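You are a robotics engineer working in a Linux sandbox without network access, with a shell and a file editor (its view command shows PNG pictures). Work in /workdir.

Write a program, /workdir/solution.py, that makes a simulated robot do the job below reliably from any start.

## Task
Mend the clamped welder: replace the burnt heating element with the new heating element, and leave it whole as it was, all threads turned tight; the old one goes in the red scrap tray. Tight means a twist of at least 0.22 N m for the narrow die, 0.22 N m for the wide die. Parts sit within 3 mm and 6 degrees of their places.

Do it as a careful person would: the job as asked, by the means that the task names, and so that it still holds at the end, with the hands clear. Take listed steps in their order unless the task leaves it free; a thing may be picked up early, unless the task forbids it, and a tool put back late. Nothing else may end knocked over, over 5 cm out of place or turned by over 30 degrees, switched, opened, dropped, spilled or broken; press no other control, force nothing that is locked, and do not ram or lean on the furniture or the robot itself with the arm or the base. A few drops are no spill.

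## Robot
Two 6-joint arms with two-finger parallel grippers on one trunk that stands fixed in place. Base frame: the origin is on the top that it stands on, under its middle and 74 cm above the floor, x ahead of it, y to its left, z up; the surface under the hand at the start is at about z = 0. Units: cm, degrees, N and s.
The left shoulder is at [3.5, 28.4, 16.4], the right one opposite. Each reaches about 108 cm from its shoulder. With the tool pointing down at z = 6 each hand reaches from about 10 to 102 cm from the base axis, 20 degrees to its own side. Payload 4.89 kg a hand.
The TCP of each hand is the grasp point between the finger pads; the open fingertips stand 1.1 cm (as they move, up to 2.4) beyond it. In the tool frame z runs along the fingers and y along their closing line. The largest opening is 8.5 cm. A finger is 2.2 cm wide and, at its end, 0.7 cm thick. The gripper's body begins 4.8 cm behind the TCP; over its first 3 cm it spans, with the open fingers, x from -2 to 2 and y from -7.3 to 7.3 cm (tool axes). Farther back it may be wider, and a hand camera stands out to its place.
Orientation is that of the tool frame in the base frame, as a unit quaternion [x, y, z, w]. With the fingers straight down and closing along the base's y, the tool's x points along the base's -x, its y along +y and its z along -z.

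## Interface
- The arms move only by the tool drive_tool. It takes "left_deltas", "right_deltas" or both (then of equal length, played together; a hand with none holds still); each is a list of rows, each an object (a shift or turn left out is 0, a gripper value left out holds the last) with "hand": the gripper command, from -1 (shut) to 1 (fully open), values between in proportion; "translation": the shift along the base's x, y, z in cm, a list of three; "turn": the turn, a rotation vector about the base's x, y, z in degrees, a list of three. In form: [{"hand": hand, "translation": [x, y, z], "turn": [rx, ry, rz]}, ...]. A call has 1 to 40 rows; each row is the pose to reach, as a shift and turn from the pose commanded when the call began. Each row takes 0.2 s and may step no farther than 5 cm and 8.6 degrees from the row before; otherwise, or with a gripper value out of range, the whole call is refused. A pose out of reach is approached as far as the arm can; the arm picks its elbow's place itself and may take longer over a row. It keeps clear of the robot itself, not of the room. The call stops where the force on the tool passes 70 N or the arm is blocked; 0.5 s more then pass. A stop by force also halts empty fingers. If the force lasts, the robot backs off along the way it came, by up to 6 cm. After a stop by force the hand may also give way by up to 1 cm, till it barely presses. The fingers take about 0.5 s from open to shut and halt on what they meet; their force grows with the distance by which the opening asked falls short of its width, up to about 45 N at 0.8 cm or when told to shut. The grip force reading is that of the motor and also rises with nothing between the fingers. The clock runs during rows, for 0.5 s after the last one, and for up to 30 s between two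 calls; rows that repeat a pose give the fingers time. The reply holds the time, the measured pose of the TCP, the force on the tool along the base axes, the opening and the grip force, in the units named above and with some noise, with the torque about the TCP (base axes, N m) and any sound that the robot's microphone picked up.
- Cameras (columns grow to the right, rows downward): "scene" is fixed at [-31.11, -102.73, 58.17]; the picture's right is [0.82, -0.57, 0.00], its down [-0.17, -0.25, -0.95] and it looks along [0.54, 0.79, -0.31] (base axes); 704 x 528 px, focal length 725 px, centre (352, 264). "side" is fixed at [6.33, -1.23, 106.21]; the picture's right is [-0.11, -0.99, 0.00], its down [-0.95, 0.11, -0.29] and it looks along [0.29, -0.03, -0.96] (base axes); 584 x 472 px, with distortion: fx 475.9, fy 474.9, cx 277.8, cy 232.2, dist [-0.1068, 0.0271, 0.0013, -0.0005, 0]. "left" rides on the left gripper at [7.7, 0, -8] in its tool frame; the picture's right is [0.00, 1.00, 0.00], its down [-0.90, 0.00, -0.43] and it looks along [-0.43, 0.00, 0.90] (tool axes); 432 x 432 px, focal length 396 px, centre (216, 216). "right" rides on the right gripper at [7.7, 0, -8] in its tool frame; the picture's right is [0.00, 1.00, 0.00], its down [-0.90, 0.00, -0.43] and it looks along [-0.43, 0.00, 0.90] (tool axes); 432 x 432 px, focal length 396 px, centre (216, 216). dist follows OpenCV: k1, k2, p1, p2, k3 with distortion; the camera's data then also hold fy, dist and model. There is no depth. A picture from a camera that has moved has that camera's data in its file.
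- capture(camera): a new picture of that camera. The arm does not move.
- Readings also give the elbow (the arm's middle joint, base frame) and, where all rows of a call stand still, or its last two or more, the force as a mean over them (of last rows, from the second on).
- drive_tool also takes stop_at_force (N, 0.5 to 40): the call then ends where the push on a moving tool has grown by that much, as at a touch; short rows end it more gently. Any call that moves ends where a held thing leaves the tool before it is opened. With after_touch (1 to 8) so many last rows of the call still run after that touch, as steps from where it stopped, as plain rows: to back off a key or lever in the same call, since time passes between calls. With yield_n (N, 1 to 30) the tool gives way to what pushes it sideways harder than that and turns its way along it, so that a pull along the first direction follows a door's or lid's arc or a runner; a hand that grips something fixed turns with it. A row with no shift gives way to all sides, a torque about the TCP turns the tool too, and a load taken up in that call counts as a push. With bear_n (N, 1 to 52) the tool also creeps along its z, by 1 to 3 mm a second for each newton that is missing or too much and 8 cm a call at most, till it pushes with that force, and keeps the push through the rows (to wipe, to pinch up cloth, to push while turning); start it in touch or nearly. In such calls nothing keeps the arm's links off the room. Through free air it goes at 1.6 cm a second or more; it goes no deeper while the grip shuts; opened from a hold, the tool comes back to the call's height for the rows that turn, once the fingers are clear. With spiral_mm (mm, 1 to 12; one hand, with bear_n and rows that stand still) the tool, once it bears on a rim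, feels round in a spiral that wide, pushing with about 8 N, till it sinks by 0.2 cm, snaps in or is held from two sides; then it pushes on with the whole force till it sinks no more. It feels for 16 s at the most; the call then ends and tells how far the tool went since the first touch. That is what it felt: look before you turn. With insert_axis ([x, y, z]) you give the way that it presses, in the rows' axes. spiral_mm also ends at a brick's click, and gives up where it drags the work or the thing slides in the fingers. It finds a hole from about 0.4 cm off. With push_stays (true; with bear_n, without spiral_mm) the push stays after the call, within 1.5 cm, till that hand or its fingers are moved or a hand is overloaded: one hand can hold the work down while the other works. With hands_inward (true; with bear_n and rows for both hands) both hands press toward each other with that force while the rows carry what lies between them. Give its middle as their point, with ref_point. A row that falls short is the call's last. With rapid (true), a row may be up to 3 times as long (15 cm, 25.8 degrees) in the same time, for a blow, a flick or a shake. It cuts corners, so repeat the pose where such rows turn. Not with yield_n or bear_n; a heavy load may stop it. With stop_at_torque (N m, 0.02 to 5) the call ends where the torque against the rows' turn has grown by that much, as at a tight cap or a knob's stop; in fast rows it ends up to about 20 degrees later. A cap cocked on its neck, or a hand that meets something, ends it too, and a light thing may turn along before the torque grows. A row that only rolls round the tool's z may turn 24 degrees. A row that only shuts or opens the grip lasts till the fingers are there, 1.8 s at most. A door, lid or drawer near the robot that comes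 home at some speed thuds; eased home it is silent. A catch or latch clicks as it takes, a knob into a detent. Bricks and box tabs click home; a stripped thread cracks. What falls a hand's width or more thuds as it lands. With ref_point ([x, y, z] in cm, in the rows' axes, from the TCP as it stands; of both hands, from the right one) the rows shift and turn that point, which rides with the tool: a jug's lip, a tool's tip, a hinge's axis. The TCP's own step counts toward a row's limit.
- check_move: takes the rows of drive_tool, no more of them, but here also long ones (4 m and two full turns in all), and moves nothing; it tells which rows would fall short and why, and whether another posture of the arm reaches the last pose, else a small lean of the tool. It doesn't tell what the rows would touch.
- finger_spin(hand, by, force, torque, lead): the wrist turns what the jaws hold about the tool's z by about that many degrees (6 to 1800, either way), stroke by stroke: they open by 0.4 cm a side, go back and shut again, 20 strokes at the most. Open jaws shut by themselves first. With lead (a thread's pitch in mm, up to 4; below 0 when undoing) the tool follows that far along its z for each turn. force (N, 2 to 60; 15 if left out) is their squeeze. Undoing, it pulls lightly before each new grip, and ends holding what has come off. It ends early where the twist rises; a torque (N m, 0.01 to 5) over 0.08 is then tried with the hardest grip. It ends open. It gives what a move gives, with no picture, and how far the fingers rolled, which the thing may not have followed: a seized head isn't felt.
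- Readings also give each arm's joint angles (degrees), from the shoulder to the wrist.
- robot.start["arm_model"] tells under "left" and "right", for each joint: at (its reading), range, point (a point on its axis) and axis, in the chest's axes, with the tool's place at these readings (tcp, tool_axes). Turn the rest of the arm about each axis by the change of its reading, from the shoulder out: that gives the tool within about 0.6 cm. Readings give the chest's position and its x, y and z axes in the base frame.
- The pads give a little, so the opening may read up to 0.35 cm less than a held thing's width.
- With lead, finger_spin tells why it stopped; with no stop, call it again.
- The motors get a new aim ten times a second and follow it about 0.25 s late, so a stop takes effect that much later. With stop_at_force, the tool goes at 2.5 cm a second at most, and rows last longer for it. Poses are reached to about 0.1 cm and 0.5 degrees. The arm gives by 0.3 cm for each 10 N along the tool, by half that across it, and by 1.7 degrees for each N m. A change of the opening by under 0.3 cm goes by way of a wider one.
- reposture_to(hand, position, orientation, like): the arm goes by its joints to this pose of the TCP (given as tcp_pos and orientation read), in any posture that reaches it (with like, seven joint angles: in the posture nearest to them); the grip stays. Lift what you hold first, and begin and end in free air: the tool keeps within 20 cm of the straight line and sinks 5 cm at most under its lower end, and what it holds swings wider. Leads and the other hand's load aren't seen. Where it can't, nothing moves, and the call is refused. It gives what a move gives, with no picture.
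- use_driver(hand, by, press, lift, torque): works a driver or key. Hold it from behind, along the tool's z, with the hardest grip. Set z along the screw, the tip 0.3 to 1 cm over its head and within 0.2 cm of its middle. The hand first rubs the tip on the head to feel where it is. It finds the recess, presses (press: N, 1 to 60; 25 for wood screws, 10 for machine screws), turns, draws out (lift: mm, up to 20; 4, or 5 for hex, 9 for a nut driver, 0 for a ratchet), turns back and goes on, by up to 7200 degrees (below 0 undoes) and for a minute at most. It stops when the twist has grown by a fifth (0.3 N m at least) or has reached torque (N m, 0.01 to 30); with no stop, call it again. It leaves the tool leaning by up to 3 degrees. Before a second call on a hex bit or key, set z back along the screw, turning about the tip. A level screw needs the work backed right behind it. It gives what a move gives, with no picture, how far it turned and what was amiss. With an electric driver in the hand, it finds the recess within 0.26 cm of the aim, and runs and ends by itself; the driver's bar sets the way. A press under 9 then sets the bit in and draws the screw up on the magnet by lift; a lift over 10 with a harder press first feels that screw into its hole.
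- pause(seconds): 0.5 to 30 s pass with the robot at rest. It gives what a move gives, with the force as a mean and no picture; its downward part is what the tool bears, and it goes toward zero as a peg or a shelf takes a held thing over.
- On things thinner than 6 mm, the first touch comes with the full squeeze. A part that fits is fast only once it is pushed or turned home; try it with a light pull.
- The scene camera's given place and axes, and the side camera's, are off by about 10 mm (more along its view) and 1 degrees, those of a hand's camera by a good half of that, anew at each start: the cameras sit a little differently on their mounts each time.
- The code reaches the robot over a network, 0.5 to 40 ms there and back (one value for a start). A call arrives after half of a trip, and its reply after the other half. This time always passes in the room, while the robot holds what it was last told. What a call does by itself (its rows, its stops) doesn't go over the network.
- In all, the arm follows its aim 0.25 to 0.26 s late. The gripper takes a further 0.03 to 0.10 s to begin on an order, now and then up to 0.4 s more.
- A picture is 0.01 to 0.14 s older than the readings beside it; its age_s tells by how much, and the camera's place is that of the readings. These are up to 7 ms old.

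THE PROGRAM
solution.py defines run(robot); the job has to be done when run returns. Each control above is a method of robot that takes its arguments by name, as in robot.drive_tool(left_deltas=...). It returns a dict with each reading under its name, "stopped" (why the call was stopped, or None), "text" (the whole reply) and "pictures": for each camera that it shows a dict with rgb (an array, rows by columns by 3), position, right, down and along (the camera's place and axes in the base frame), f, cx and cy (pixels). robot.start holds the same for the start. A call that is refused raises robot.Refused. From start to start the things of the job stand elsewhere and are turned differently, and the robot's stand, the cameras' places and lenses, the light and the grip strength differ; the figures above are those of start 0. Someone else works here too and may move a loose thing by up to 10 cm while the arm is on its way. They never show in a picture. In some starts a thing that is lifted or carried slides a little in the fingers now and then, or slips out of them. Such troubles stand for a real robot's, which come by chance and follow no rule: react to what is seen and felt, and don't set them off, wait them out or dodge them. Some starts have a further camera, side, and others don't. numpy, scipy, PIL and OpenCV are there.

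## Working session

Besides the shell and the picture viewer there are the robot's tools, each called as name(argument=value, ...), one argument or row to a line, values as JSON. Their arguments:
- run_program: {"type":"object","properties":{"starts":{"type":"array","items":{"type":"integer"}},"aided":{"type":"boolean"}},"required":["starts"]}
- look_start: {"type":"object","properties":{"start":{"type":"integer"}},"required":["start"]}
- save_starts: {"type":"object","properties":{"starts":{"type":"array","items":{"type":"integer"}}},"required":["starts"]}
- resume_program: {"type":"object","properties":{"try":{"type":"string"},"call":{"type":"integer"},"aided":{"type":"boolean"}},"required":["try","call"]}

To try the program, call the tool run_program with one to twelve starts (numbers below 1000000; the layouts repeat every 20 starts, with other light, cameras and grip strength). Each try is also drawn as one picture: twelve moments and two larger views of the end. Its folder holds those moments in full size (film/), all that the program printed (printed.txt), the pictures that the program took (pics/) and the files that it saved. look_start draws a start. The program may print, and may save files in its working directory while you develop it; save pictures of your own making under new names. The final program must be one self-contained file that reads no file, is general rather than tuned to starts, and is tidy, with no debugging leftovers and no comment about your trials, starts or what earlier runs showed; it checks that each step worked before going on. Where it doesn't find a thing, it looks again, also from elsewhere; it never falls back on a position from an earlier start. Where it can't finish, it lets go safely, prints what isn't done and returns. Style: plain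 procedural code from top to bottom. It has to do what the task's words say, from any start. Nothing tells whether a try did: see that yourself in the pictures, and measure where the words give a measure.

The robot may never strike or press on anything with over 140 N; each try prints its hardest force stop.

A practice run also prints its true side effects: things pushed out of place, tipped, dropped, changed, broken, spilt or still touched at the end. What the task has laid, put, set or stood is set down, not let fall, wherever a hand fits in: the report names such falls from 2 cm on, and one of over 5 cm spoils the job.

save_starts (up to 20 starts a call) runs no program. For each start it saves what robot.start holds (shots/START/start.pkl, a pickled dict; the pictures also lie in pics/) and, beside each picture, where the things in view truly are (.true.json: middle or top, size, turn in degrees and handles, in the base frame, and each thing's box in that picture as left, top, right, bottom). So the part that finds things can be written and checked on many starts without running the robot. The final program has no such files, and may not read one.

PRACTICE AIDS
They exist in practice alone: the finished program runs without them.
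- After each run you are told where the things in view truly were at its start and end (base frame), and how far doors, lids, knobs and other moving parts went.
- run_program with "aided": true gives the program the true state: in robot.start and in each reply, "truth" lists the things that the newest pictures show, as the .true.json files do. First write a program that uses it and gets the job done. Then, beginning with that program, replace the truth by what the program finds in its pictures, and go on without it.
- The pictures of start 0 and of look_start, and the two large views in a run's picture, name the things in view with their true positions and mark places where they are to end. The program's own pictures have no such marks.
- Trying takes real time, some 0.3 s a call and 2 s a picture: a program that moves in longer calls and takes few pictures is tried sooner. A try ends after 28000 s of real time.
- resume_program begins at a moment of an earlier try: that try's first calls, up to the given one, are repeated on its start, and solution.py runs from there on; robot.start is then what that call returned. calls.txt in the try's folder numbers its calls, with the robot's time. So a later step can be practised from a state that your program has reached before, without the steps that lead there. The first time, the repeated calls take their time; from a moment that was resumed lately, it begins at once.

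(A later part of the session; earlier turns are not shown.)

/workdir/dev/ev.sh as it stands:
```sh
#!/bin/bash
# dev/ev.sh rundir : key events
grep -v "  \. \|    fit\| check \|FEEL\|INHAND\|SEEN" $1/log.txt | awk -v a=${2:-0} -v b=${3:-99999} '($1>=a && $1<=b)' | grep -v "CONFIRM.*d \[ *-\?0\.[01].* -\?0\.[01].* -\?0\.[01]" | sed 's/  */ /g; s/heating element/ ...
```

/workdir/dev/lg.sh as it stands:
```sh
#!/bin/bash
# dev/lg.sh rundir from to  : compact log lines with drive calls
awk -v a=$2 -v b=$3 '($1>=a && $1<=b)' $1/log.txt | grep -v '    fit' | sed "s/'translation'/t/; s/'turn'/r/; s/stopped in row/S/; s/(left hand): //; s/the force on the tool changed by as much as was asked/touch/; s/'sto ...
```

View /workdir/dev/v2.png

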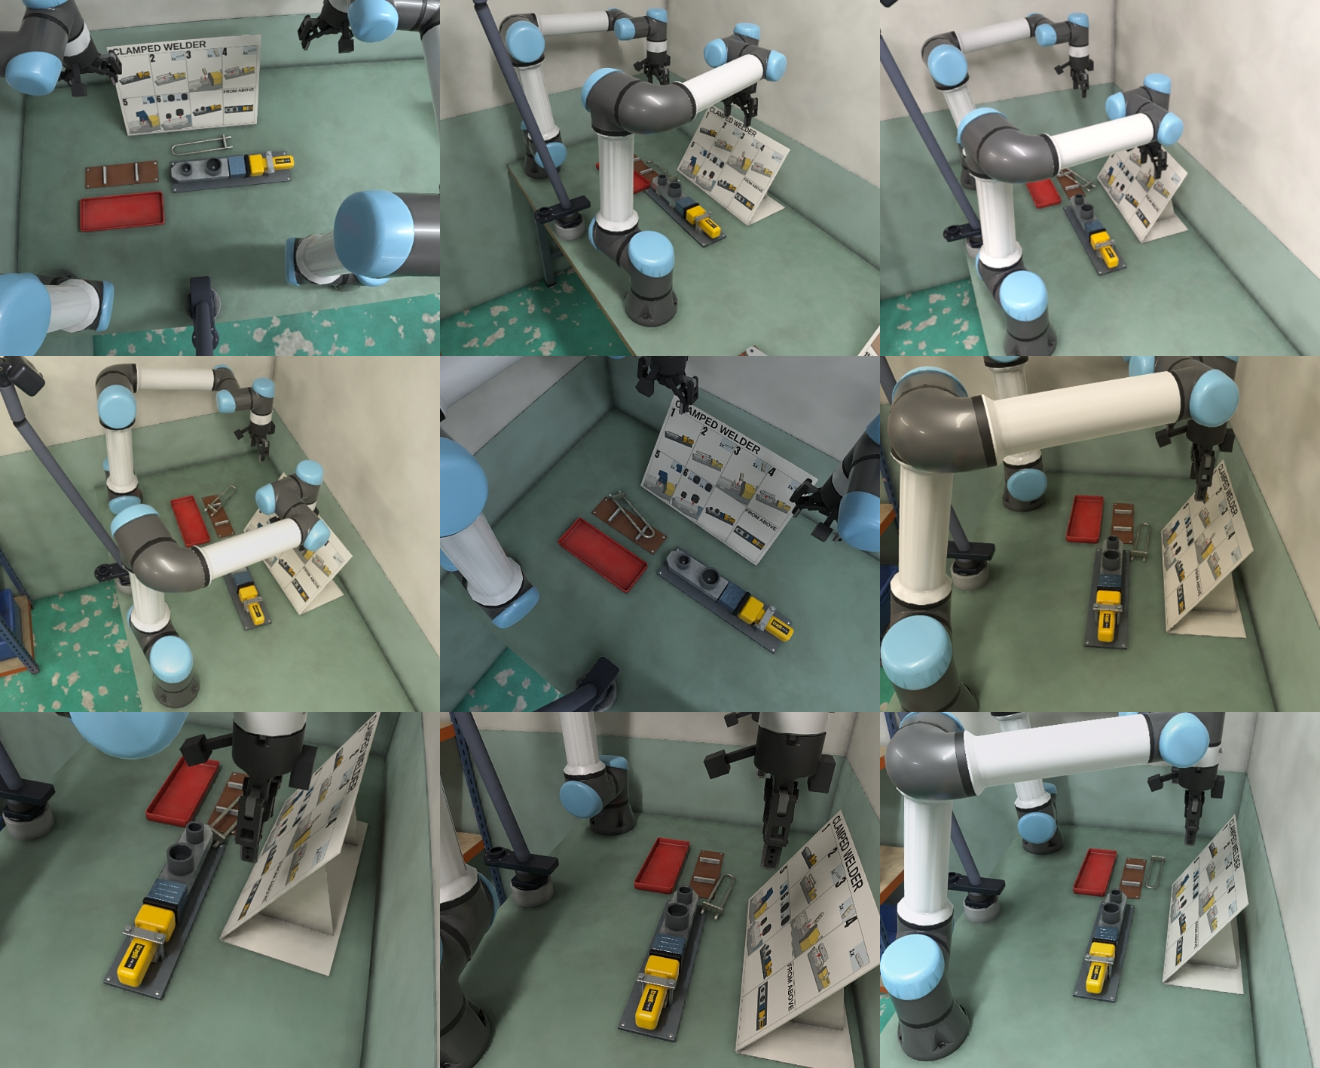

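```bash
cd /workdir && dev/ev.sh runs/026_start106 330 480 | head -24; echo ---115; n=$(grep -m1 "setback" runs/026_start115/log.txt | awk '{print $1}'); dev/ev.sh runs/026_start115 $((n-14)) $((n+50)); dev/lg.sh runs/026_start115 $((n-5)) $n 200;  echo ---112; n=$(grep -m1 "setback" runs/026_start112/log.txt | awk '{print $1}'); dev/ev.sh runs/026_start112 $((n-4)) $((n+40))
```

```text
 331 547.1 RECOG scrap tray [319, 323, 327, 331] [23.73 31.52 -0.21] y90.0 t0.8 0.76 535
 331 547.1 LOCATE scrap tray [23.73 31.52 -0.21] y-90.0 t0.8 T [23.7, 31.5, 1.1] y-90.0 t0 z[0.0, 2.2]
 348 571.0 RECOG burnt  [335, 339, 344, 348] [28.3 49.98 0.05] y-0.0 t0.1 0.82 816
 348 571.0 LOCATE burnt  [28.3 49.98 0.05] y-0.0 t0.1 T [28.2, 50.0, 0.9] y0.0 t0 z[-0.1, 1.9]
 349 571.0 GRIP burnt  True w 4.78 skew 0.0 up [0. 0. 1.] tool [35.94 49.97 2.57] y-0.0 t0.1
 369 626.2 CONFIRM scrap tray [23.76 31.52 -0.24] y-90.1 t1.6 d [-0. 0.03 -0.03] T [23.7, 31.5, 1.1] y-90.0 t0 z[0.0, 2.2]
 374 636.9 PRINT setback: the burnt  doesn't go into the tray
 375 636.9 free_spot RAISED there is no room for the burnt  on the table
 396 662.5 RECOG scrap tray [384, 388, 392, 396] [23.76 31.51 -0.26] y-90.0 t1.8 0.75 528
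 396 662.5 LOCATE scrap tray [23.76 31.51 -0.26] y-90.0 t1.8 T [23.7, 31.5, 1.1] y-90.0 t0 z[0.0, 2.2]
 412 683.0 RECOG burnt  [400, 404, 408, 412] [23.8 31.46 0.42] y-89.6 t0.1 0.00 -inf
 436 755.8 locate RAISED the burnt  wasn't found
 436 755.8 PRINT setback: the burnt  wasn't found
 453 779.7 RECOG scrap tray [441, 445, 449, 453] [23.76 31.52 -0.25] y-90.0 t2.0 0.76 531
 453 779.7 LOCATE scrap tray [23.76 31.52 -0.25] y-90.0 t2.0 T [23.7, 31.5, 1.1] y-90.0 t0 z[0.0, 2.2]
 469 800.5 RECOG burnt  [457, 461, 465, 469] [23.8 31.47 0.42] y-89.6 t0.1 0.00 -inf
---115
 279 445.1 RECOG new  [266, 270, 274, 279] [45.4 11.96 0.57] y-99.0 t6.9 0.73 527
 279 445.1 LOCATE new  [45.4 11.96 0.57] y-99.0 t6.9 T [45.5, 12.1, 1.3] y-99.0 t9 z[-0.3, 3.0]
 280 445.1 GRIP new  False w 3.98 skew 0.0 up [-0. 0. 1.] tool [45.52 10.97 2.93] y-99.0 t6.9
 283 476.6 CONFIRM new  [45.39 11.96 0.55] y-99.1 t8.1 d [ 0.01 0. -0.02] T [45.5, 12.1, 1.3] y-99.0 t9 z[-0.3, 3.0]
 290 488.2 PRINT setback: the fingers didn't close on the new 
 309 510.8 RECOG new  [296, 300, 304, 309] [47. 11.74 -0. ] y-93.7 t1.3 0.64 334
 309 510.8 LOCATE new  [47. 11.74 -0. ] y-93.7 t1.3 T [47.1, 11.8, 0.9] y-94.0 t0 z[-0.1, 1.9]
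 310 510.8 GRIP new  True w 4.78 skew 0.0 up [0. 0. 1.] tool [46.57 4.11 2.78] y-93.7 t1.3
 334 579.0 DONE new  fit_part
 335 579.0 GRIP porcelain bridge True w 4.4 skew 0.0 up [0. 0. 1.] tool [17.11 -8.34 2.4 ] y-89.9 t0.0
 337 582.1 CONFIRM porcelain bridge [17.12 -7.95 0.01] y-89.9 t0.0 d [ 0. 0.02 -0.02] T [17.1, -7.9, 0.6] y-90.0 t0 z[0.0, 1.2]
 285  481.6   . 2 {t: [-0.19, 0.09, -2.08], r: [-0.34, 1.41, -0.31]} [46.11, 11.02, 6.87] F [-0.8, 0.8, 1.0] T [0.02, -0.02, 0.03] g 5.21 0.1 j -78.7 
 286  484.1   . 10 {t: [-0.54, -0.05, -3.95]} {saf: 8} [45.55, 10.98, 2.76] F [0.3, -0.5, -0.1] T [0.0, 0.03, 0.04] g 5.21 0.0 j -78.4 
 287  485.0   . 2 {t: [0.02, -0.01, 0.16], r: [0.21, -0.09, 0.06]} [45.69, 10.97, 3.04] F [-0.3, -0.3, -0.5] T [-0.01, -0.02, 0.01] g 5.21 0.0 j -78.5 
 288  486.0   . 2 {t: [-0.08, 0.0, -0.0], r: [0.0, -0.0, 0.0]} [45.55, 10.98, 3.03] F [-0.1, 0.5, -0.4] T [0.0, 0.02, -0.03] g 5.21 0.0 j -78.4 
 289  486.9   . 1 {'hand': -1.0} [45.57, 10.97, 3.03] F [-1.2, 0.7, 0.9] T [0.0, 0.06, 0.03] g 0.0 24.8 j -78.4 
 290  488.2   . 1 {'hand': 0.23} [45.57, 10.98, 3.05] F [0.7, 0.0, 1.4] T [0.0, -0.01, -0.01] g 5.2 0.0 j -78.4 
 290  488.2 PRINT setback: the fingers didn't close on the new heating element
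---112
 308 506.1 DONE new  fit_part
 309 506.1 GRIP porcelain bridge True w 4.4 skew 0.0 up [0. 0. 1.] tool [16.79 -8.39 2.38] y-90.0 t0.1
 311 509.3 confirm RAISED the porcelain bridge isn't where it was
 311 509.3 PRINT setback: the porcelain bridge isn't where it was
 329 530.2 RECOG porcelain bridge [316, 320, 324, 329] [ 8.55 -9.28 0.03] y-100.3 t2.5 0.84 195
 329 530.2 LOCATE porcelain bridge [ 8.55 -9.28 0.03] y-100.3 t2.5 T [8.5, -9.2, 0.6] y-100.0 t0 z[0.0, 1.2]
 330 530.2 GRIP porcelain bridge True w 4.4 skew 0.0 up [0. 0. 1.] tool [ 8.51 -9.58 2.42] y-100.3 t2.5
 349 572.5 CONFIRM porcelain bridge [ 38.26 -14.2 4.56] y-90.1 t0.1 d [-0.05 -0. 0.04] T [38.2, -14.2, 5.1] y-90.0 t0 z[4.5, 5.7]
 349 572.5 DONE porcelain bridge fit_part
 350 572.5 GRIP upper half plate True w 5.6 skew 0.0 up [0. 0. 1.] tool [26.3 -2.97 2.25] y-90.0 t0.1
```

```bash
cd /workdir && grep -v "  \. \|    fit\| check " runs/026_start116/log.txt | awk '$1>=290 && $1<=500' | sed 's/  */ /g; s/heating element//' | cut -c1-200
```

```text
 290 484.4 FEEL new  False [47.55 30.81 4.94] y87.2 t1.8 seat [-31.28 9.24 1.1 ]
 293 494.5 INHAND new  [ 0.1 0.19 -0.18] [-0.02 -1.04 -0.59] [38.56 -0.59 8.88] y-90.9 t1.4 T [38.5, -0.4, 9.6] y-91.0 t3 z[8.1, 11.1]
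 297 502.1 FEEL new  False [38.28 -0.52 4.41] y-89.9 t0.2 seat [ 0.05 -0. 0.57]
 298 504.7 FEEL new  True [38.26 -0.45 3.89] y-90.1 t0.2 seat [-0.02 -0.02 0.05]
 302 507.7 CONFIRM new  [38.27 -0.43 3.95] y-90.4 t0.3 d [-0.04 -0.01 0.11] T [38.1, -0.3, 4.7] y-90.0 t0 z[3.7, 5.8]
 302 507.7 DONE new  fit_part
 303 507.7 GRIP porcelain bridge True w 4.4 skew 0.0 up [0. 0. 1.] tool [16.84 -8.54 2.43] y-89.8 t0.1
 305 511.1 CONFIRM porcelain bridge [16.84 -8.19 0.05] y-89.8 t0.1 d [ 0.04 -0. -0. ] T [16.8, -8.1, 0.6] y-90.0 t0 z[0.0, 1.2]
 312 520.7 FEEL porcelain bridge False [16.82 -8.2 0.6 ] y-89.8 t0.4 seat [ -1.06 -21.46 -3.94]
 313 522.7 FEEL porcelain bridge False [16.79 -8.09 3.05] y-89.8 t0.4 seat [ -1.17 -21.49 -1.49]
 315 526.5 measure_in_hand RAISED the porcelain bridge has shifted in the fingers
 315 526.5 PRINT setback: the porcelain bridge has shifted in the fingers
 333 526.5 SPOT porcelain bridge [48.27 -9.09 2.09] y-90.0 t0.0 tool [48.28 -7.03 3.77] y-90.3 t48.7
 335 534.9 FEEL porcelain bridge False [48.27 -9.19 2.81] y-90.2 t0.1 seat [-0.09 9.99 -1.74]
 336 540.0 FEEL porcelain bridge True [48.24 -9.12 0.78] y-90.3 t0.0 seat [-0.16 9.96 -3.77]
 358 566.2 RECOG porcelain bridge [345, 349, 353, 358] [48.31 -8.19 0.65] y153.1 t89.9 0.83 181
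 358 566.2 LOCATE porcelain bridge [48.31 -8.19 0.65] y-26.9 t89.9 T [48.2, -7.5, 0.7] y-90.0 t90 z[0.0, 1.4]
 359 566.2 GRIP porcelain bridge False w 4.4 skew 0.0 up [0.5 0. 0.87] tool [48.32 -7.07 2.61] y-89.7 t14.9
 362 584.0 CONFIRM porcelain bridge [48.31 -8.2 0.72] y119.7 t90.2 d [ 0.07 -0.01 -0.01] T [48.2, -7.5, 0.7] y-90.0 t90 z[0.0, 1.4]
 368 593.5 FEEL porcelain bridge False [48.34 -8.22 1.22] y103.4 t90.1 seat [-1.07 10.06 -3.33]
 369 595.4 FEEL porcelain bridge False [48.3 -8.27 3.77] y103.4 t90.1 seat [-1.02 10.02 -0.78]
 380 595.4 SPOT porcelain bridge [ 18.57 -14.06 0.41] y-0.0 t29.8 tool [ 19.71 -14.06 2.35] y-0.1 t45.2
 384 610.3 FEEL porcelain bridge False [ 18.64 -14.04 0.99] y0.1 t29.8 seat [ 4.78 -19.63 -3.56]
 385 612.5 FEEL porcelain bridge True [ 18.59 -14. 0.44] y0.1 t29.8 seat [ 4.73 -19.68 -4.11]
 405 630.5 RECOG porcelain bridge [392, 396, 400, 405] [ 18.89 -14.1 0. ] y-0.3 t1.4 0.87 194
 405 630.5 LOCATE porcelain bridge [ 18.89 -14.1 0. ] y-0.3 t1.4 T [18.8, -14.0, 0.6] y0.0 t0 z[0.0, 1.2]
 406 630.5 GRIP porcelain bridge True w 4.4 skew 0.0 up [0. 0. 1.] tool [ 18.54 -14.06 2.38] y179.7 t1.4
 408 642.5 CONFIRM porcelain bridge [ 18.89 -14.06 0.05] y179.8 t0.8 d [ 0. -0.04 0.05] T [18.8, -14.0, 0.6] y0.0 t0 z[0.0, 1.2]
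 414 651.7 FEEL porcelain bridge False [ 18.94 -14.03 0.65] y179.8 t0.5 seat [ 4.76 -19.33 -3.9 ]
 415 653.6 FEEL porcelain bridge False [ 18.95 -14.04 3.04] y179.8 t0.6 seat [ 4.78 -19.32 -1.51]
 418 659.4 INHAND porcelain bridge [0.1 0.02 0.03] [-0.06 0.37 0.08] [38.35 -9.48 7.67] y-89.8 t0.0 T [38.3, -9.4, 8.2] y90.0 t0 z[7.6, 8.8]
 422 665.0 FEEL porcelain bridge False [38.27 -9.26 5.18] y-90.2 t0.1 seat [-0.02 -0.01 0.64]
 423 667.2 FEEL porcelain bridge True [38.23 -9.28 4.55] y-90.2 t0.1 seat [ 0. -0.05 0.01]
 427 670.2 CONFIRM porcelain bridge [38.28 -9.26 4.57] y-90.6 t0.1 d [-0.02 0.01 0.03] T [38.2, -9.2, 5.1] y90.0 t0 z[4.5, 5.7]
 427 670.2 DONE porcelain bridge fit_part
 428 670.2 GRIP upper half plate True w 5.6 skew 0.0 up [0. 0. 1.] tool [26.33 1.97 2.29] y-90.4 t0.1
 430 672.9 CONFIRM upper half plate [26.37 1.98 0.1 ] y-90.4 t0.1 d [-0.01 0.03 -0.01] T [26.3, 2.0, 0.6] y-90.0 t0 z[0.0, 1.2]
 436 682.1 FEEL upper half plate False [26.35 2.03 0.58] y-90.2 t0.1 seat [ -0.09 -11.93 -3.66]
 437 684.2 FEEL upper half plate False [26.35 1.95 3.76] y-90.2 t0.1 seat [ -0.01 -11.93 -0.48]
 439 687.2 INHAND upper half plate [-0.02 0.03 -0.35] [ 0.08 0.45 -0.06] [38.37 2.07 7.28] y-90.4 t0.4 T [38.3, 2.1, 7.8] y-90.0 t0 z[7.1, 8.5]
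 443 692.4 FEEL upper half plate True [38.36 2.03 6.51] y-89.9 t0.4 seat [-0.1 0.07 2.27]
 445 693.5 INHAND upper half plate [ 0.01 0.07 -0.34] [ 0.11 0.22 -0.02] [38.29 1.89 7.77] y-90.3 t0.3 T [38.2, 2.0, 8.3] y-90.0 t0 z[7.6, 8.9]
 453 703.2 FEEL upper half plate False [38.29 1.99 4.89] y-90.2 t0.3 seat [-0.07 0.01 0.65]
 454 705.6 FEEL upper half plate True [38.28 1.97 4.35] y-90.3 t0.2 seat [-0.05 -0. 0.11]
 458 709.1 CONFIRM upper half plate [38.3 2. 4.37] y-90.3 t0.4 d [-0.08 0.02 0.13] T [38.2, 2.0, 4.9] y-90.0 t1 z[4.2, 5.6]
 458 709.1 DONE upper half plate fit_part
 459 709.1 GRIP terminal guard True w 5.58 skew 0.0 up [0. 0. 1.] tool [ 26.3 -11.59 3.39] y-89.9 t0.3
 461 711.9 CONFIRM terminal guard [ 26.27 -11.56 0.03] y-89.6 t0.2 d [-0.02 -0.02 0.02] T [26.2, -11.5, 1.8] y-90.0 t0 z[0.0, 3.7]
 468 721.6 FEEL terminal guard False [ 26.27 -11.5 0.47] y-89.6 t0.7 seat [ 2.33 -12. -2.23]
 469 723.5 FEEL terminal guard False [ 26.22 -11.45 3.02] y-89.6 t0.7 seat [ 2.28 -12.05 0.32]
 471 726.5 INHAND terminal guard [ 0.07 0.05 -0.03] [ 0.02 -0.24 -0.12] [38.33 -9.21 7.88] y-90.2 t0.5 T [38.3, -9.1, 9.6] y-90.0 t1 z[7.8, 11.5]
 474 732.7 FEEL terminal guard False [38.26 -9.23 3.25] y-90.2 t0.2 seat [ 0.05 -0.01 0.56]
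 475 736.0 FEEL terminal guard True [38.26 -9.21 2.6 ] y-90.2 t0.3 seat [ 0.04 -0.02 -0.09]
 479 739.3 CONFIRM terminal guard [38.31 -9.06 2.35] y-90.1 t1.4 d [-0.12 0.04 -0.34] T [38.3, -9.0, 4.1] y-90.0 t2 z[2.2, 6.0]
 479 739.3 PRINT setback: the terminal guard doesn't sit right
 497 760.3 RECOG terminal guard [484, 488, 492, 497] [38.33 -8.98 2.35] y89.8 t2.9 0.84 202
 497 760.3 LOCATE terminal guard [38.33 -8.98 2.35] y-90.2 t2.9 T [38.3, -9.0, 4.1] y-90.0 t2 z[2.2, 6.0]
 500 779.7 CONFIRM terminal guard [38.32 -8.99 2.34] y-90.3 t2.5 d [-0.18 0.05 -0.01] T [38.3, -9.0, 4.1] y-90.0 t2 z[2.2, 6.0]
```

```bash
cd /workdir && dev/lg.sh runs/026_start116 474 478 230 | grep -v FEEL; dev/lg.sh runs/026_start116 501 522 230 | grep "saf\|CONF\|INH\|hand"| sed 's/  */ /g'; for s in 116 114 120; do echo == $s; awk '/DONE terminal guard fit/{f=1} f' runs/026_start$s/log.txt | grep "FEEL\|stop_at_torque\|-2.5\]\|tight" | sed 's/  */ /g; s/{.translation.: \[[^]]*\], //; s/stopped in row/S/; s/ F \[[^]]*\]//; s/.stop_at_torque./sat/' | cut -c1-135 | awk '/sat.: 0.2/{n++; next} {print}' ; done
```

```text
 474  732.7   . 16 {t: [0.0, 0.0, -4.58]} {saf: 14} [38.22, -9.17, 6.66] F [0.0, -0.5, -0.7] T [-0.05, -0.03, -0.01] g 5.6 29.2 j -45.1 
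 475  736.0   . 22 {t: [0.0, 0.0, -2.2]} {saf: 14} [38.22, -9.15, 6.01] F [-0.4, -0.4, -0.3] T [0.0, -0.01, -0.01] g 5.6 28.3 j -45.1 S 14 touch; the 
 476  737.0   . 1 {'hand': 0.58} [38.29, -9.09, 6.03] F [0.6, 0.1, -0.1] T [0.0, -0.01, -0.02] g 6.72 0.0 j -45.2 
 477  738.1   . 3 {t: [0.03, -0.01, 6.0], r: [0.0, 0.0, -0.0]} [38.38, -9.15, 12.03] F [-0.9, 0.0, -0.5] T [0.02, 0.0, 0.0] g 6.72 0.0 j -45.2 
 478  739.3   . 1 {'hand': 1.0} [38.39, -9.15, 12.04] F [-0.7, 0.5, -0.1] T [0.03, -0.02, 0.04] g 8.49 0.1 j -45.2 
 501 782.1 . 1 {'hand': 0.61} [38.23, -8.85, 11.8] F [-0.5, -0.1, 1.0] T [0.02, 0.01, 0.0] g 6.89 0.1 j -45.2 
 503 785.8 . 11 {t: [-0.07, 0.19, -4.04]} {saf: 8} [38.18, -9.23, 5.61] F [-0.3, 0.9, -0.8] T [-0.02, 0.05, 0.01] g 6.89 0.0 j -45.2 
 505 788.2 . 1 {'hand': -1.0} [38.28, -9.28, 5.94] F [-0.1, -0.8, 4.6] T [-0.19, 0.19, -0.05] g 5.62 28.8 j -45.2 heard: snap
 506 791.6 . 14 {t: [0.0, 0.0, 5.36]} {saf: 35} [38.27, -9.15, 11.21] F [-0.5, 0.1, -1.0] T [-0.02, -0.01, -0.03] g 5.62 28.8 j -45.1 heard: pop
 508 792.7 INHAND terminal guard [-0.14 0.08 -0.04] [0.53 1.32 0.02] [38.29 -9.1 7.89] y-90.0 t1.4 T [38.2, -9.0, 9.6] y-90.0 t2 z[7.7, 11.6]
 511 798.9 . 15 {t: [0.0, 0.0, -4.47]} {saf: 14} [38.28, -9.24, 6.68] F [0.0, 0.6, -0.5] T [0.02, -0.01, 0.0] g 5.62 28.9 j -45.5 
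 512 802.2 . 22 {t: [0.0, 0.0, -2.2]} {saf: 14} [38.19, -9.28, 6.1] F [1.1, 1.0, -0.2] T [-0.12, 0.04, -0.02] g 5.62 28.6 j -45.7 S 14 touch; the heard: snap
 513 803.1 . 1 {'hand': 0.58} [38.29, -9.21, 6.12] F [0.3, -0.2, -1.0] T [0.0, -0.01, 0.01] g 6.72 0.0 j -45.6 
 515 805.2 . 1 {'hand': 1.0} [38.26, -9.09, 12.17] F [-0.1, 0.0, 0.0] T [0.0, 0.0, 0.01] g 8.53 0.1 j -45.7 
 516 805.2 CONFIRM terminal guard [38.25 -9.23 2.67] y-90.2 t0.2 d [ 0.05 -0.02 -0.03] T [38.2, -9.1, 4.4] y-90.0 t0 z[2.6, 6.3]
 519 808.3 CONFIRM wide die [16.73 -2.05 0.07] y-90.0 t0.4 d [-0. 0.02 0.01] T [16.6, -2.0, 1.8] y-166.0 t0 z[0.0, 3.5]
 520 809.7 . 1 {'hand': 0.47} [16.59, -1.99, 9.06] F [0.7, 0.4, 1.1] T [-0.01, -0.02, -0.03] g 6.34 0.1 j -30.7 
 522 813.4 . 11 {t: [0.05, -0.03, -4.01]} {saf: 8} [16.86, -2.09, 3.17] F [-0.5, -0.5, -1.1] T [0.0, 0.02, -0.02] g 6.34 0.0 j -30.8 
== 116
 525 817.0 FEEL wide die False [16.62 -2.08 0.5 ] y-90.0 t0.2 seat [ 0.02 -21.66 -4.94]
 526 819.0 FEEL wide die False [16.65 -1.98 3.07] y-90.0 t0.2 seat [ -0.08 -21.63 -2.37]
 537 837.0 FEEL wide die False [38.37 -2.01 6.8 ] y124.4 t0.2 seat [-0.07 0.09 1.36]
 538 838.7 FEEL wide die True [38.35 -2.09 6.38] y124.4 t0.2 seat [0.01 0.07 0.94]
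 541 844.4 FEEL wide die True [38.31 -2.03 6.14] y156.3 t0.1 seat [-0.05 0.03 0.7 ]
 546 854.5 . 14 'turn': [0.0, -0.0, -328.0]} {sat: 0.2} [38.25, -2.01, 9.3] T [-0.01, -0.05, 0.06] g 4.82 28.0 j -163.8 
 551 865.0 . 14 'turn': [0.0, -0.0, -328.0]} {sat: 0.2} [38.28, -2.04, 9.18] T [-0.03, 0.07, 0.03] g 4.86 27.8 j -164.3 
 556 875.0 . 14 'turn': [-0.0, -0.0, -328.0]} {sat: 0.2} [38.23, -2.02, 8.98] T [-0.04, 0.01, 0.01] g 4.87 28.2 j -164.2 
 561 885.1 . 14 'turn': [-0.0, -0.0, -328.0]} {sat: 0.2} [38.31, -2.04, 8.92] T [0.05, 0.03, -0.04] g 4.88 28.0 j -164.4 
 566 895.7 . 14 'turn': [-0.0, -0.0, -328.0]} {sat: 0.2} [38.22, -2.02, 8.81] T [0.1, -0.11, -0.01] g 4.89 27.9 j -163.8 
 571 904.1 . 36 'turn': [0.0, -0.0, -288.0]} {sat: 0.12} [38.22, -2.1, 8.78] T [-0.1, -0.09, 0.0] g 4.85 26.5 j 146.3 S 4 (left hand): 
 572 905.1 . 2 {'turn': [0.0, 0.0, -2.5]} {} [38.22, -2.1, 8.78] T [0.05, -0.2, 0.34] g 4.85 26.4 j 144.7 
 573 906.0 . 2 {'turn': [0.0, 0.0, -2.5]} {} [38.22, -2.11, 8.78] T [-0.09, -0.05, 0.4] g 4.85 26.4 j 142.3 
 573 906.0 PRINT wide die: tight at 0.40 N m
 586 924.6 FEEL narrow die False [17.38 5.98 0.47] y-90.0 t0.1 seat [ -0.04 -20.91 -4.97]
 587 926.6 FEEL narrow die False [17.44 5.97 3.11] y-90.0 t0.1 seat [ -0.03 -20.85 -2.33]
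 592 938.8 FEEL narrow die False [38.22 6.02 6.84] y131.7 t0.3 seat [-0.09 -0.07 1.4 ]
 593 941.0 FEEL narrow die True [38.21 6. 6.16] y131.9 t0.5 seat [-0.08 -0.08 0.72]
 596 946.8 FEEL narrow die True [38.22 6.01 6.02] y163.6 t0.1 seat [-0.09 -0.07 0.58]
 601 956.8 . 14 'turn': [-0.0, 0.0, -328.0]} {sat: 0.2} [38.32, 5.95, 9.05] T [0.04, -0.01, -0.05] g 3.46 28.3 j -163.7 
 606 966.9 . 14 'turn': [0.0, -0.0, -328.0]} {sat: 0.2} [38.28, 5.96, 8.88] T [-0.29, -0.04, 0.01] g 3.39 28.8 j -164.6 
 611 977.0 . 14 'turn': [0.0, 0.0, -328.0]} {sat: 0.2} [38.33, 5.96, 8.8] T [-0.01, 0.02, 0.0] g 3.37 28.7 j -164.0 
 616 987.1 . 14 'turn': [-0.0, -0.0, -328.0]} {sat: 0.2} [38.36, 5.94, 8.72] T [-0.1, -0.04, 0.06] g 3.39 28.5 j -163.8 
 621 996.0 . 14 'turn': [-0.0, 0.0, -328.0]} {sat: 0.2} [38.12, 6.05, 8.57] T [0.1, -0.17, -0.4] g 3.43 27.9 j 1.5 S 9 (left hand): the
 622 996.9 . 2 {'turn': [0.0, 0.0, -2.5]} {} [38.09, 6.06, 8.59] T [0.3, -0.15, 0.01] g 3.43 28.6 j 0.1 
 623 998.0 . 2 {'turn': [0.0, 0.0, -2.5]} {} [38.08, 6.07, 8.61] T [-0.01, -0.01, -0.13] g 3.41 28.1 j -2.4 
 624 998.9 . 2 {'turn': [0.0, 0.0, -2.5]} {} [38.09, 6.07, 8.62] T [0.03, -0.14, 0.21] g 3.41 28.1 j -4.6 
 625 999.9 . 2 {'turn': [0.0, 0.0, -2.5]} {} [38.12, 6.06, 8.62] T [-0.02, -0.01, 0.36] g 3.41 28.1 j -6.7 
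 626 1000.8 . 2 {'turn': [0.0, 0.0, -2.5]} {} [38.1, 6.08, 8.61] T [-0.07, 0.11, 0.44] g 3.42 28.9 j -9.4 
 626 1000.8 PRINT narrow die: tight at 0.44 N m
== 114
 406 647.8 FEEL wide die False [16.72 -2.03 0.45] y-90.0 t0.2 seat [ -5.06 -21.5 -4.94]
 407 649.7 FEEL wide die False [16.74 -2.05 3.07] y-90.0 t0.2 seat [ -5.04 -21.48 -2.32]
 418 667.6 FEEL wide die False [38.21 -7.12 6.84] y120.4 t0.3 seat [ 0.03 -0.01 1.45]
 419 669.6 FEEL wide die True [38.26 -7.16 6.35] y120.4 t0.3 seat [0.07 0.04 0.96]
 422 675.6 FEEL wide die True [38.28 -7.05 6.16] y152.7 t0.1 seat [-0.04 0.06 0.77]
 427 686.2 . 14 'turn': [-0.0, -0.0, -328.0]} {sat: 0.2} [38.28, -7.05, 9.18] T [0.01, -0.03, 0.02] g 4.83 27.0 j -164.4 
 432 696.1 . 14 'turn': [-0.0, 0.0, -328.0]} {sat: 0.2} [38.25, -7.04, 9.16] T [0.03, 0.01, -0.02] g 4.9 27.8 j -164.4 
 437 706.0 . 14 'turn': [-0.0, -0.0, -328.0]} {sat: 0.2} [38.26, -7.06, 9.1] T [-0.01, -0.01, 0.0] g 4.84 27.5 j -164.1 
 442 716.4 . 14 'turn': [-0.0, 0.0, -328.0]} {sat: 0.2} [38.26, -7.05, 8.92] T [-0.05, 0.0, 0.05] g 4.93 27.4 j -163.8 
 447 726.7 . 14 'turn': [0.0, 0.0, -328.0]} {sat: 0.2} [38.21, -7.01, 8.76] T [-0.24, 0.14, 0.03] g 4.83 26.0 j -163.9 
 452 741.6 . 36 'turn': [-0.0, 0.0, -288.0]} {sat: 0.12} [38.35, -6.98, 8.7] T [-0.13, -0.15, -0.04] g 4.83 27.1 j -123.6 
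 457 750.5 . 36 'turn': [-0.0, -0.0, -288.0]} {sat: 0.12} [38.2, -7.12, 8.63] T [0.02, -0.19, -0.28] g 5.01 27.7 j 129.8 S 6 (left hand
 458 751.4 . 2 {'turn': [0.0, 0.0, -2.5]} {} [38.19, -7.12, 8.63] T [-0.08, -0.24, 0.41] g 5.01 28.1 j 128.5 
 458 751.4 PRINT wide die: tight at 0.41 N m
 472 770.5 FEEL narrow die False [17.17 4.68 0.57] y-90.2 t0.1 seat [ -3.77 -21.05 -4.82]
 473 772.4 FEEL narrow die False [17.2 4.89 2.94] y-90.0 t0.1 seat [ -3.98 -21.02 -2.45]
 480 786.1 FEEL narrow die False [38.14 0.83 6.8 ] y126.8 t0.3 seat [ 0.08 -0.08 1.41]
 481 788.5 FEEL narrow die True [38.22 0.99 6.17] y127.2 t0.3 seat [-0.08 0. 0.78]
 484 794.6 FEEL narrow die True [38.23 0.97 6.05] y159.3 t0.4 seat [-0.06 0.01 0.66]
 489 804.7 . 14 'turn': [-0.0, -0.0, -328.0]} {sat: 0.2} [38.32, 0.95, 9.15] T [-0.06, -0.06, -0.01] g 3.44 27.0 j -164.0 
 494 814.8 . 14 'turn': [-0.0, -0.0, -328.0]} {sat: 0.2} [38.25, 0.96, 8.9] T [-0.02, 0.02, 0.04] g 3.4 28.0 j -164.3 
 499 824.7 . 14 'turn': [-0.0, 0.0, -328.0]} {sat: 0.2} [38.31, 0.94, 8.77] T [-0.22, -0.14, 0.04] g 3.36 27.5 j -164.5 
 504 835.2 . 14 'turn': [0.0, 0.0, -328.0]} {sat: 0.2} [38.26, 0.96, 8.69] T [-0.07, -0.01, 0.01] g 3.41 27.6 j -163.6 
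 509 845.2 . 14 'turn': [-0.0, 0.0, -328.0]} {sat: 0.2} [38.32, 0.93, 8.52] T [-0.04, 0.09, 0.01] g 3.41 27.1 j -164.0 
 514 858.0 . 36 'turn': [0.0, 0.0, -288.0]} {sat: 0.12} [38.23, 0.87, 8.46] T [0.05, 0.0, -0.21] g 3.37 26.5 j -34.4 S 27 (left hand): 
 515 858.9 . 2 {'turn': [0.0, 0.0, -2.5]} {} [38.23, 0.87, 8.46] T [-0.11, 0.09, 0.32] g 3.37 26.2 j -35.9 
 516 859.8 . 2 {'turn': [0.0, 0.0, -2.5]} {} [38.22, 0.88, 8.46] T [-0.02, -0.01, 0.37] g 3.42 26.0 j -38.5 
 517 860.7 . 2 {'turn': [0.0, 0.0, -2.5]} {} [38.22, 0.88, 8.46] T [-0.04, 0.03, 0.43] g 3.42 27.1 j -40.7 
 517 860.7 PRINT narrow die: tight at 0.43 N m
== 120
 383 610.1 FEEL wide die False [16.6 -1.97 0.39] y-90.1 t0.4 seat [ -5.07 -21.58 -5.01]
 384 612.0 FEEL wide die False [16.65 -1.87 3.12] y-90.1 t0.4 seat [ -5.17 -21.53 -2.28]
 391 626.2 FEEL wide die False [38.15 -7.2 6.76] y120.4 t0.3 seat [ 0.13 -0.02 1.36]
 392 628.2 FEEL wide die True [38.21 -7.07 6.21] y120.3 t0.2 seat [-0. 0.03 0.81]
 395 634.0 FEEL wide die True [38.27 -7.09 6.11] y152.6 t0.4 seat [0.02 0.09 0.71]
 400 643.9 . 14 'turn': [0.0, 0.0, -328.0]} {sat: 0.2} [38.26, -7.06, 9.17] T [-0.08, 0.01, 0.05] g 4.88 35.3 j -164.3 
 405 654.0 . 14 'turn': [-0.0, 0.0, -328.0]} {sat: 0.2} [38.27, -7.06, 9.01] T [-0.01, 0.07, 0.0] g 4.85 35.2 j -164.1 
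 410 664.4 . 14 'turn': [0.0, -0.0, -328.0]} {sat: 0.2} [38.24, -7.05, 8.86] T [-0.02, -0.01, 0.01] g 4.82 35.7 j -163.6 
 415 674.3 . 14 'turn': [0.0, -0.0, -328.0]} {sat: 0.2} [38.15, -6.99, 8.77] T [-0.14, 0.14, 0.0] g 4.86 35.3 j -164.2 
 420 684.8 . 14 'turn': [0.0, 0.0, -328.0]} {sat: 0.2} [38.23, -7.03, 8.71] T [0.47, -0.36, 0.0] g 4.83 34.7 j -163.4 
 425 697.0 . 36 'turn': [-0.0, 0.0, -288.0]} {sat: 0.12} [38.22, -7.06, 8.62] T [-0.13, 0.4, -0.35] g 4.85 34.4 j -30.1 S 26 (left hand
 426 697.9 . 2 {'turn': [0.0, 0.0, -2.5]} {} [38.21, -7.05, 8.62] T [0.03, -0.33, 0.42] g 4.85 34.3 j -31.4 
 426 697.9 PRINT wide die: tight at 0.42 N m
 438 712.0 FEEL narrow die False [17.12 4.86 0.52] y-90.1 t0.2 seat [ -3.9 -21.07 -4.88]
 439 714.0 FEEL narrow die False [17.17 4.94 3. ] y-90.1 t0.2 seat [ -3.98 -21.02 -2.4 ]
 444 725.7 FEEL narrow die False [38.13 0.97 6.82] y127.1 t0.1 seat [-0.04 -0.05 1.43]
 445 728.1 FEEL narrow die True [38.13 0.95 6.13] y127.1 t0.1 seat [-0.02 -0.05 0.74]
 448 733.8 FEEL narrow die True [38.17 0.92 6.02] y159.1 t0.2 seat [ 0.01 -0.01 0.63]
 453 743.7 . 14 'turn': [0.0, -0.0, -328.0]} {sat: 0.2} [38.26, 0.97, 9.0] T [0.02, 0.0, 0.03] g 3.39 35.5 j -164.1 
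 458 753.8 . 14 'turn': [0.0, -0.0, -328.0]} {sat: 0.2} [38.29, 0.95, 8.88] T [0.03, 0.04, -0.02] g 3.34 35.3 j -164.1 
 463 763.7 . 14 'turn': [-0.0, -0.0, -328.0]} {sat: 0.2} [38.23, 0.96, 8.83] T [0.01, 0.0, 0.0] g 3.4 35.9 j -164.1 
 468 773.6 . 14 'turn': [0.0, 0.0, -328.0]} {sat: 0.2} [38.23, 0.95, 8.68] T [-0.02, 0.01, 0.01] g 3.36 35.6 j -164.0 
 473 784.0 . 14 'turn': [0.0, -0.0, -328.0]} {sat: 0.2} [38.27, 0.96, 8.56] T [0.01, 0.03, 0.02] g 3.39 35.1 j -163.8 
 478 795.8 . 36 'turn': [0.0, -0.0, -288.0]} {sat: 0.12} [38.17, 1.04, 8.5] T [0.04, 0.07, -0.18] g 3.42 35.8 j -31.2 S 26 (left hand):
 479 796.7 . 2 {'turn': [0.0, 0.0, -2.5]} {} [38.17, 1.04, 8.5] T [0.01, -0.03, 0.19] g 3.42 36.1 j -32.9 
 480 797.6 . 2 {'turn': [0.0, 0.0, -2.5]} {} [38.18, 1.04, 8.5] T [-0.06, -0.07, 0.3] g 3.42 35.3 j -35.4 
 481 798.6 . 2 {'turn': [0.0, 0.0, -2.5]} {} [38.18, 1.05, 8.5] T [-0.14, -0.17, 0.38] g 3.42 35.8 j -37.8 
 482 799.5 . 2 {'turn': [0.0, 0.0, -2.5]} {} [38.18, 1.05, 8.5] T [0.05, 0.37, 0.34] g 3.42 35.3 j -40.2 
 483 800.4 . 2 {'turn': [0.0, 0.0, -2.5]} {} [38.18, 1.05, 8.5] T [-0.05, -0.4, 0.51] g 3.42 35.5 j -42.7 
 483 800.4 PRINT narrow die: tight at 0.51 N m
```

```bash
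cd /workdir && for s in 114 115 120 111 104 112 116; do grep -h "CONFIRM" runs/026_start$s/log.txt | tac | awk '/new heating/&&!a++ || /upper/&&!b++' | sed "s/  */ /g; s/heating element//; s/^/$s/" | cut -c1-150; done; cat dev/pv.py; python3 dev/pv.py runs/026_start116 302 427 458 479 516
```

```text
114 377 607.7 CONFIRM upper half plate [38.16 -3.1 4.27] y-90.1 t0.1 d [ 0.01 -0.06 0.08] T [38.2, -3.0, 4.8] y-90.0 t0 z[4.2, 5.4]
114 324 540.2 CONFIRM new  [38.17 -5.51 3.89] y-90.0 t0.1 d [ 0.04 -0.06 0.1 ] T [38.1, -5.4, 4.8] y-90.0 t0 z[3.7, 5.9]
115 383 641.2 CONFIRM upper half plate [38.23 -3.11 4.26] y-90.1 t0.1 d [0.05 0.05 0.02] T [38.2, -3.1, 4.8] y-90.0 t0 z[4.2, 5.4]
115 334 579.0 CONFIRM new  [38.16 -5.51 3.9 ] y-90.0 t0.2 d [ 0.06 -0.02 0.06] T [38.2, -5.4, 4.7] y-90.0 t0 z[3.7, 5.8]
120 350 566.5 CONFIRM upper half plate [38.21 -3.11 4.23] y-89.9 t0.1 d [0.04 0.03 0.04] T [38.2, -3.1, 4.8] y-90.0 t0 z[4.2, 5.4]
120 304 507.0 CONFIRM new  [38.31 -5.49 3.88] y-90.3 t0.2 d [0.03 0.14 0.08] T [38.2, -5.4, 4.7] y-90.0 t0 z[3.7, 5.8]
111 356 574.9 CONFIRM upper half plate [38.23 -3.09 4.25] y-90.2 t0.0 d [0.01 0.08 0.04] T [38.2, -3.1, 4.8] y-90.0 t0 z[4.2, 5.4]
111 307 513.2 CONFIRM new  [38.14 -5.44 3.89] y-90.0 t0.1 d [-0.03 -0.02 0.07] T [38.1, -5.3, 4.7] y-90.0 t0 z[3.7, 5.8]
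104 350 562.0 CONFIRM upper half plate [38.17 -2.88 4.28] y-90.0 t0.1 d [-0.05 0.03 0.06] T [38.2, -3.0, 4.8] y-90.0 t0 z[4.2, 5.4]
104 305 505.1 CONFIRM new  [38.14 -5.31 3.88] y-90.0 t0.3 d [-0.01 -0. 0.07] T [38.2, -5.3, 4.7] y-90.0 t0 z[3.7, 5.8]
112 374 603.1 CONFIRM upper half plate [38.28 -3.01 4.26] y-90.0 t0.0 d [-0.04 0.02 0.04] T [38.2, -3.0, 4.8] y-90.0 t0 z[4.2, 5.4]
112 308 506.1 CONFIRM new  [38.28 -5.49 3.89] y-89.9 t0.2 d [0.05 0.02 0.08] T [38.2, -5.4, 4.7] y-90.0 t0 z[3.7, 5.8]
116 458 709.1 CONFIRM upper half plate [38.3 2. 4.37] y-90.3 t0.4 d [-0.08 0.02 0.13] T [38.2, 2.0, 4.9] y-90.0 t1 z[4.2, 5.6]
116 302 507.7 CONFIRM new  [38.27 -0.43 3.95] y-90.4 t0.3 d [-0.04 -0.01 0.11] T [38.1, -0.3, 4.7] y-90.0 t0 z[3.7, 5.8]
# dev/pv.py rundir n1 n2 ... : hand pictures by log number
exec(open('/workdir/dev/dv.py').read())
d='/workdir/'+sys.argv[1]; R=list(run_views(d)); fs=sorted(glob.glob(d+'/pics/*_left.png'))[1:]
ims=[]
for n in map(int,sys.argv[2:]):
    i=min(range(len(R)),key=lambda i:abs(R[i]-n)); im=cv2.imread(fs[i]); cv2.putText(im,str(R[i]),(4,16),0,0.55,(0,255,255),2); ims.append(im)
sheet(ims,min(3,len(ims)))
```

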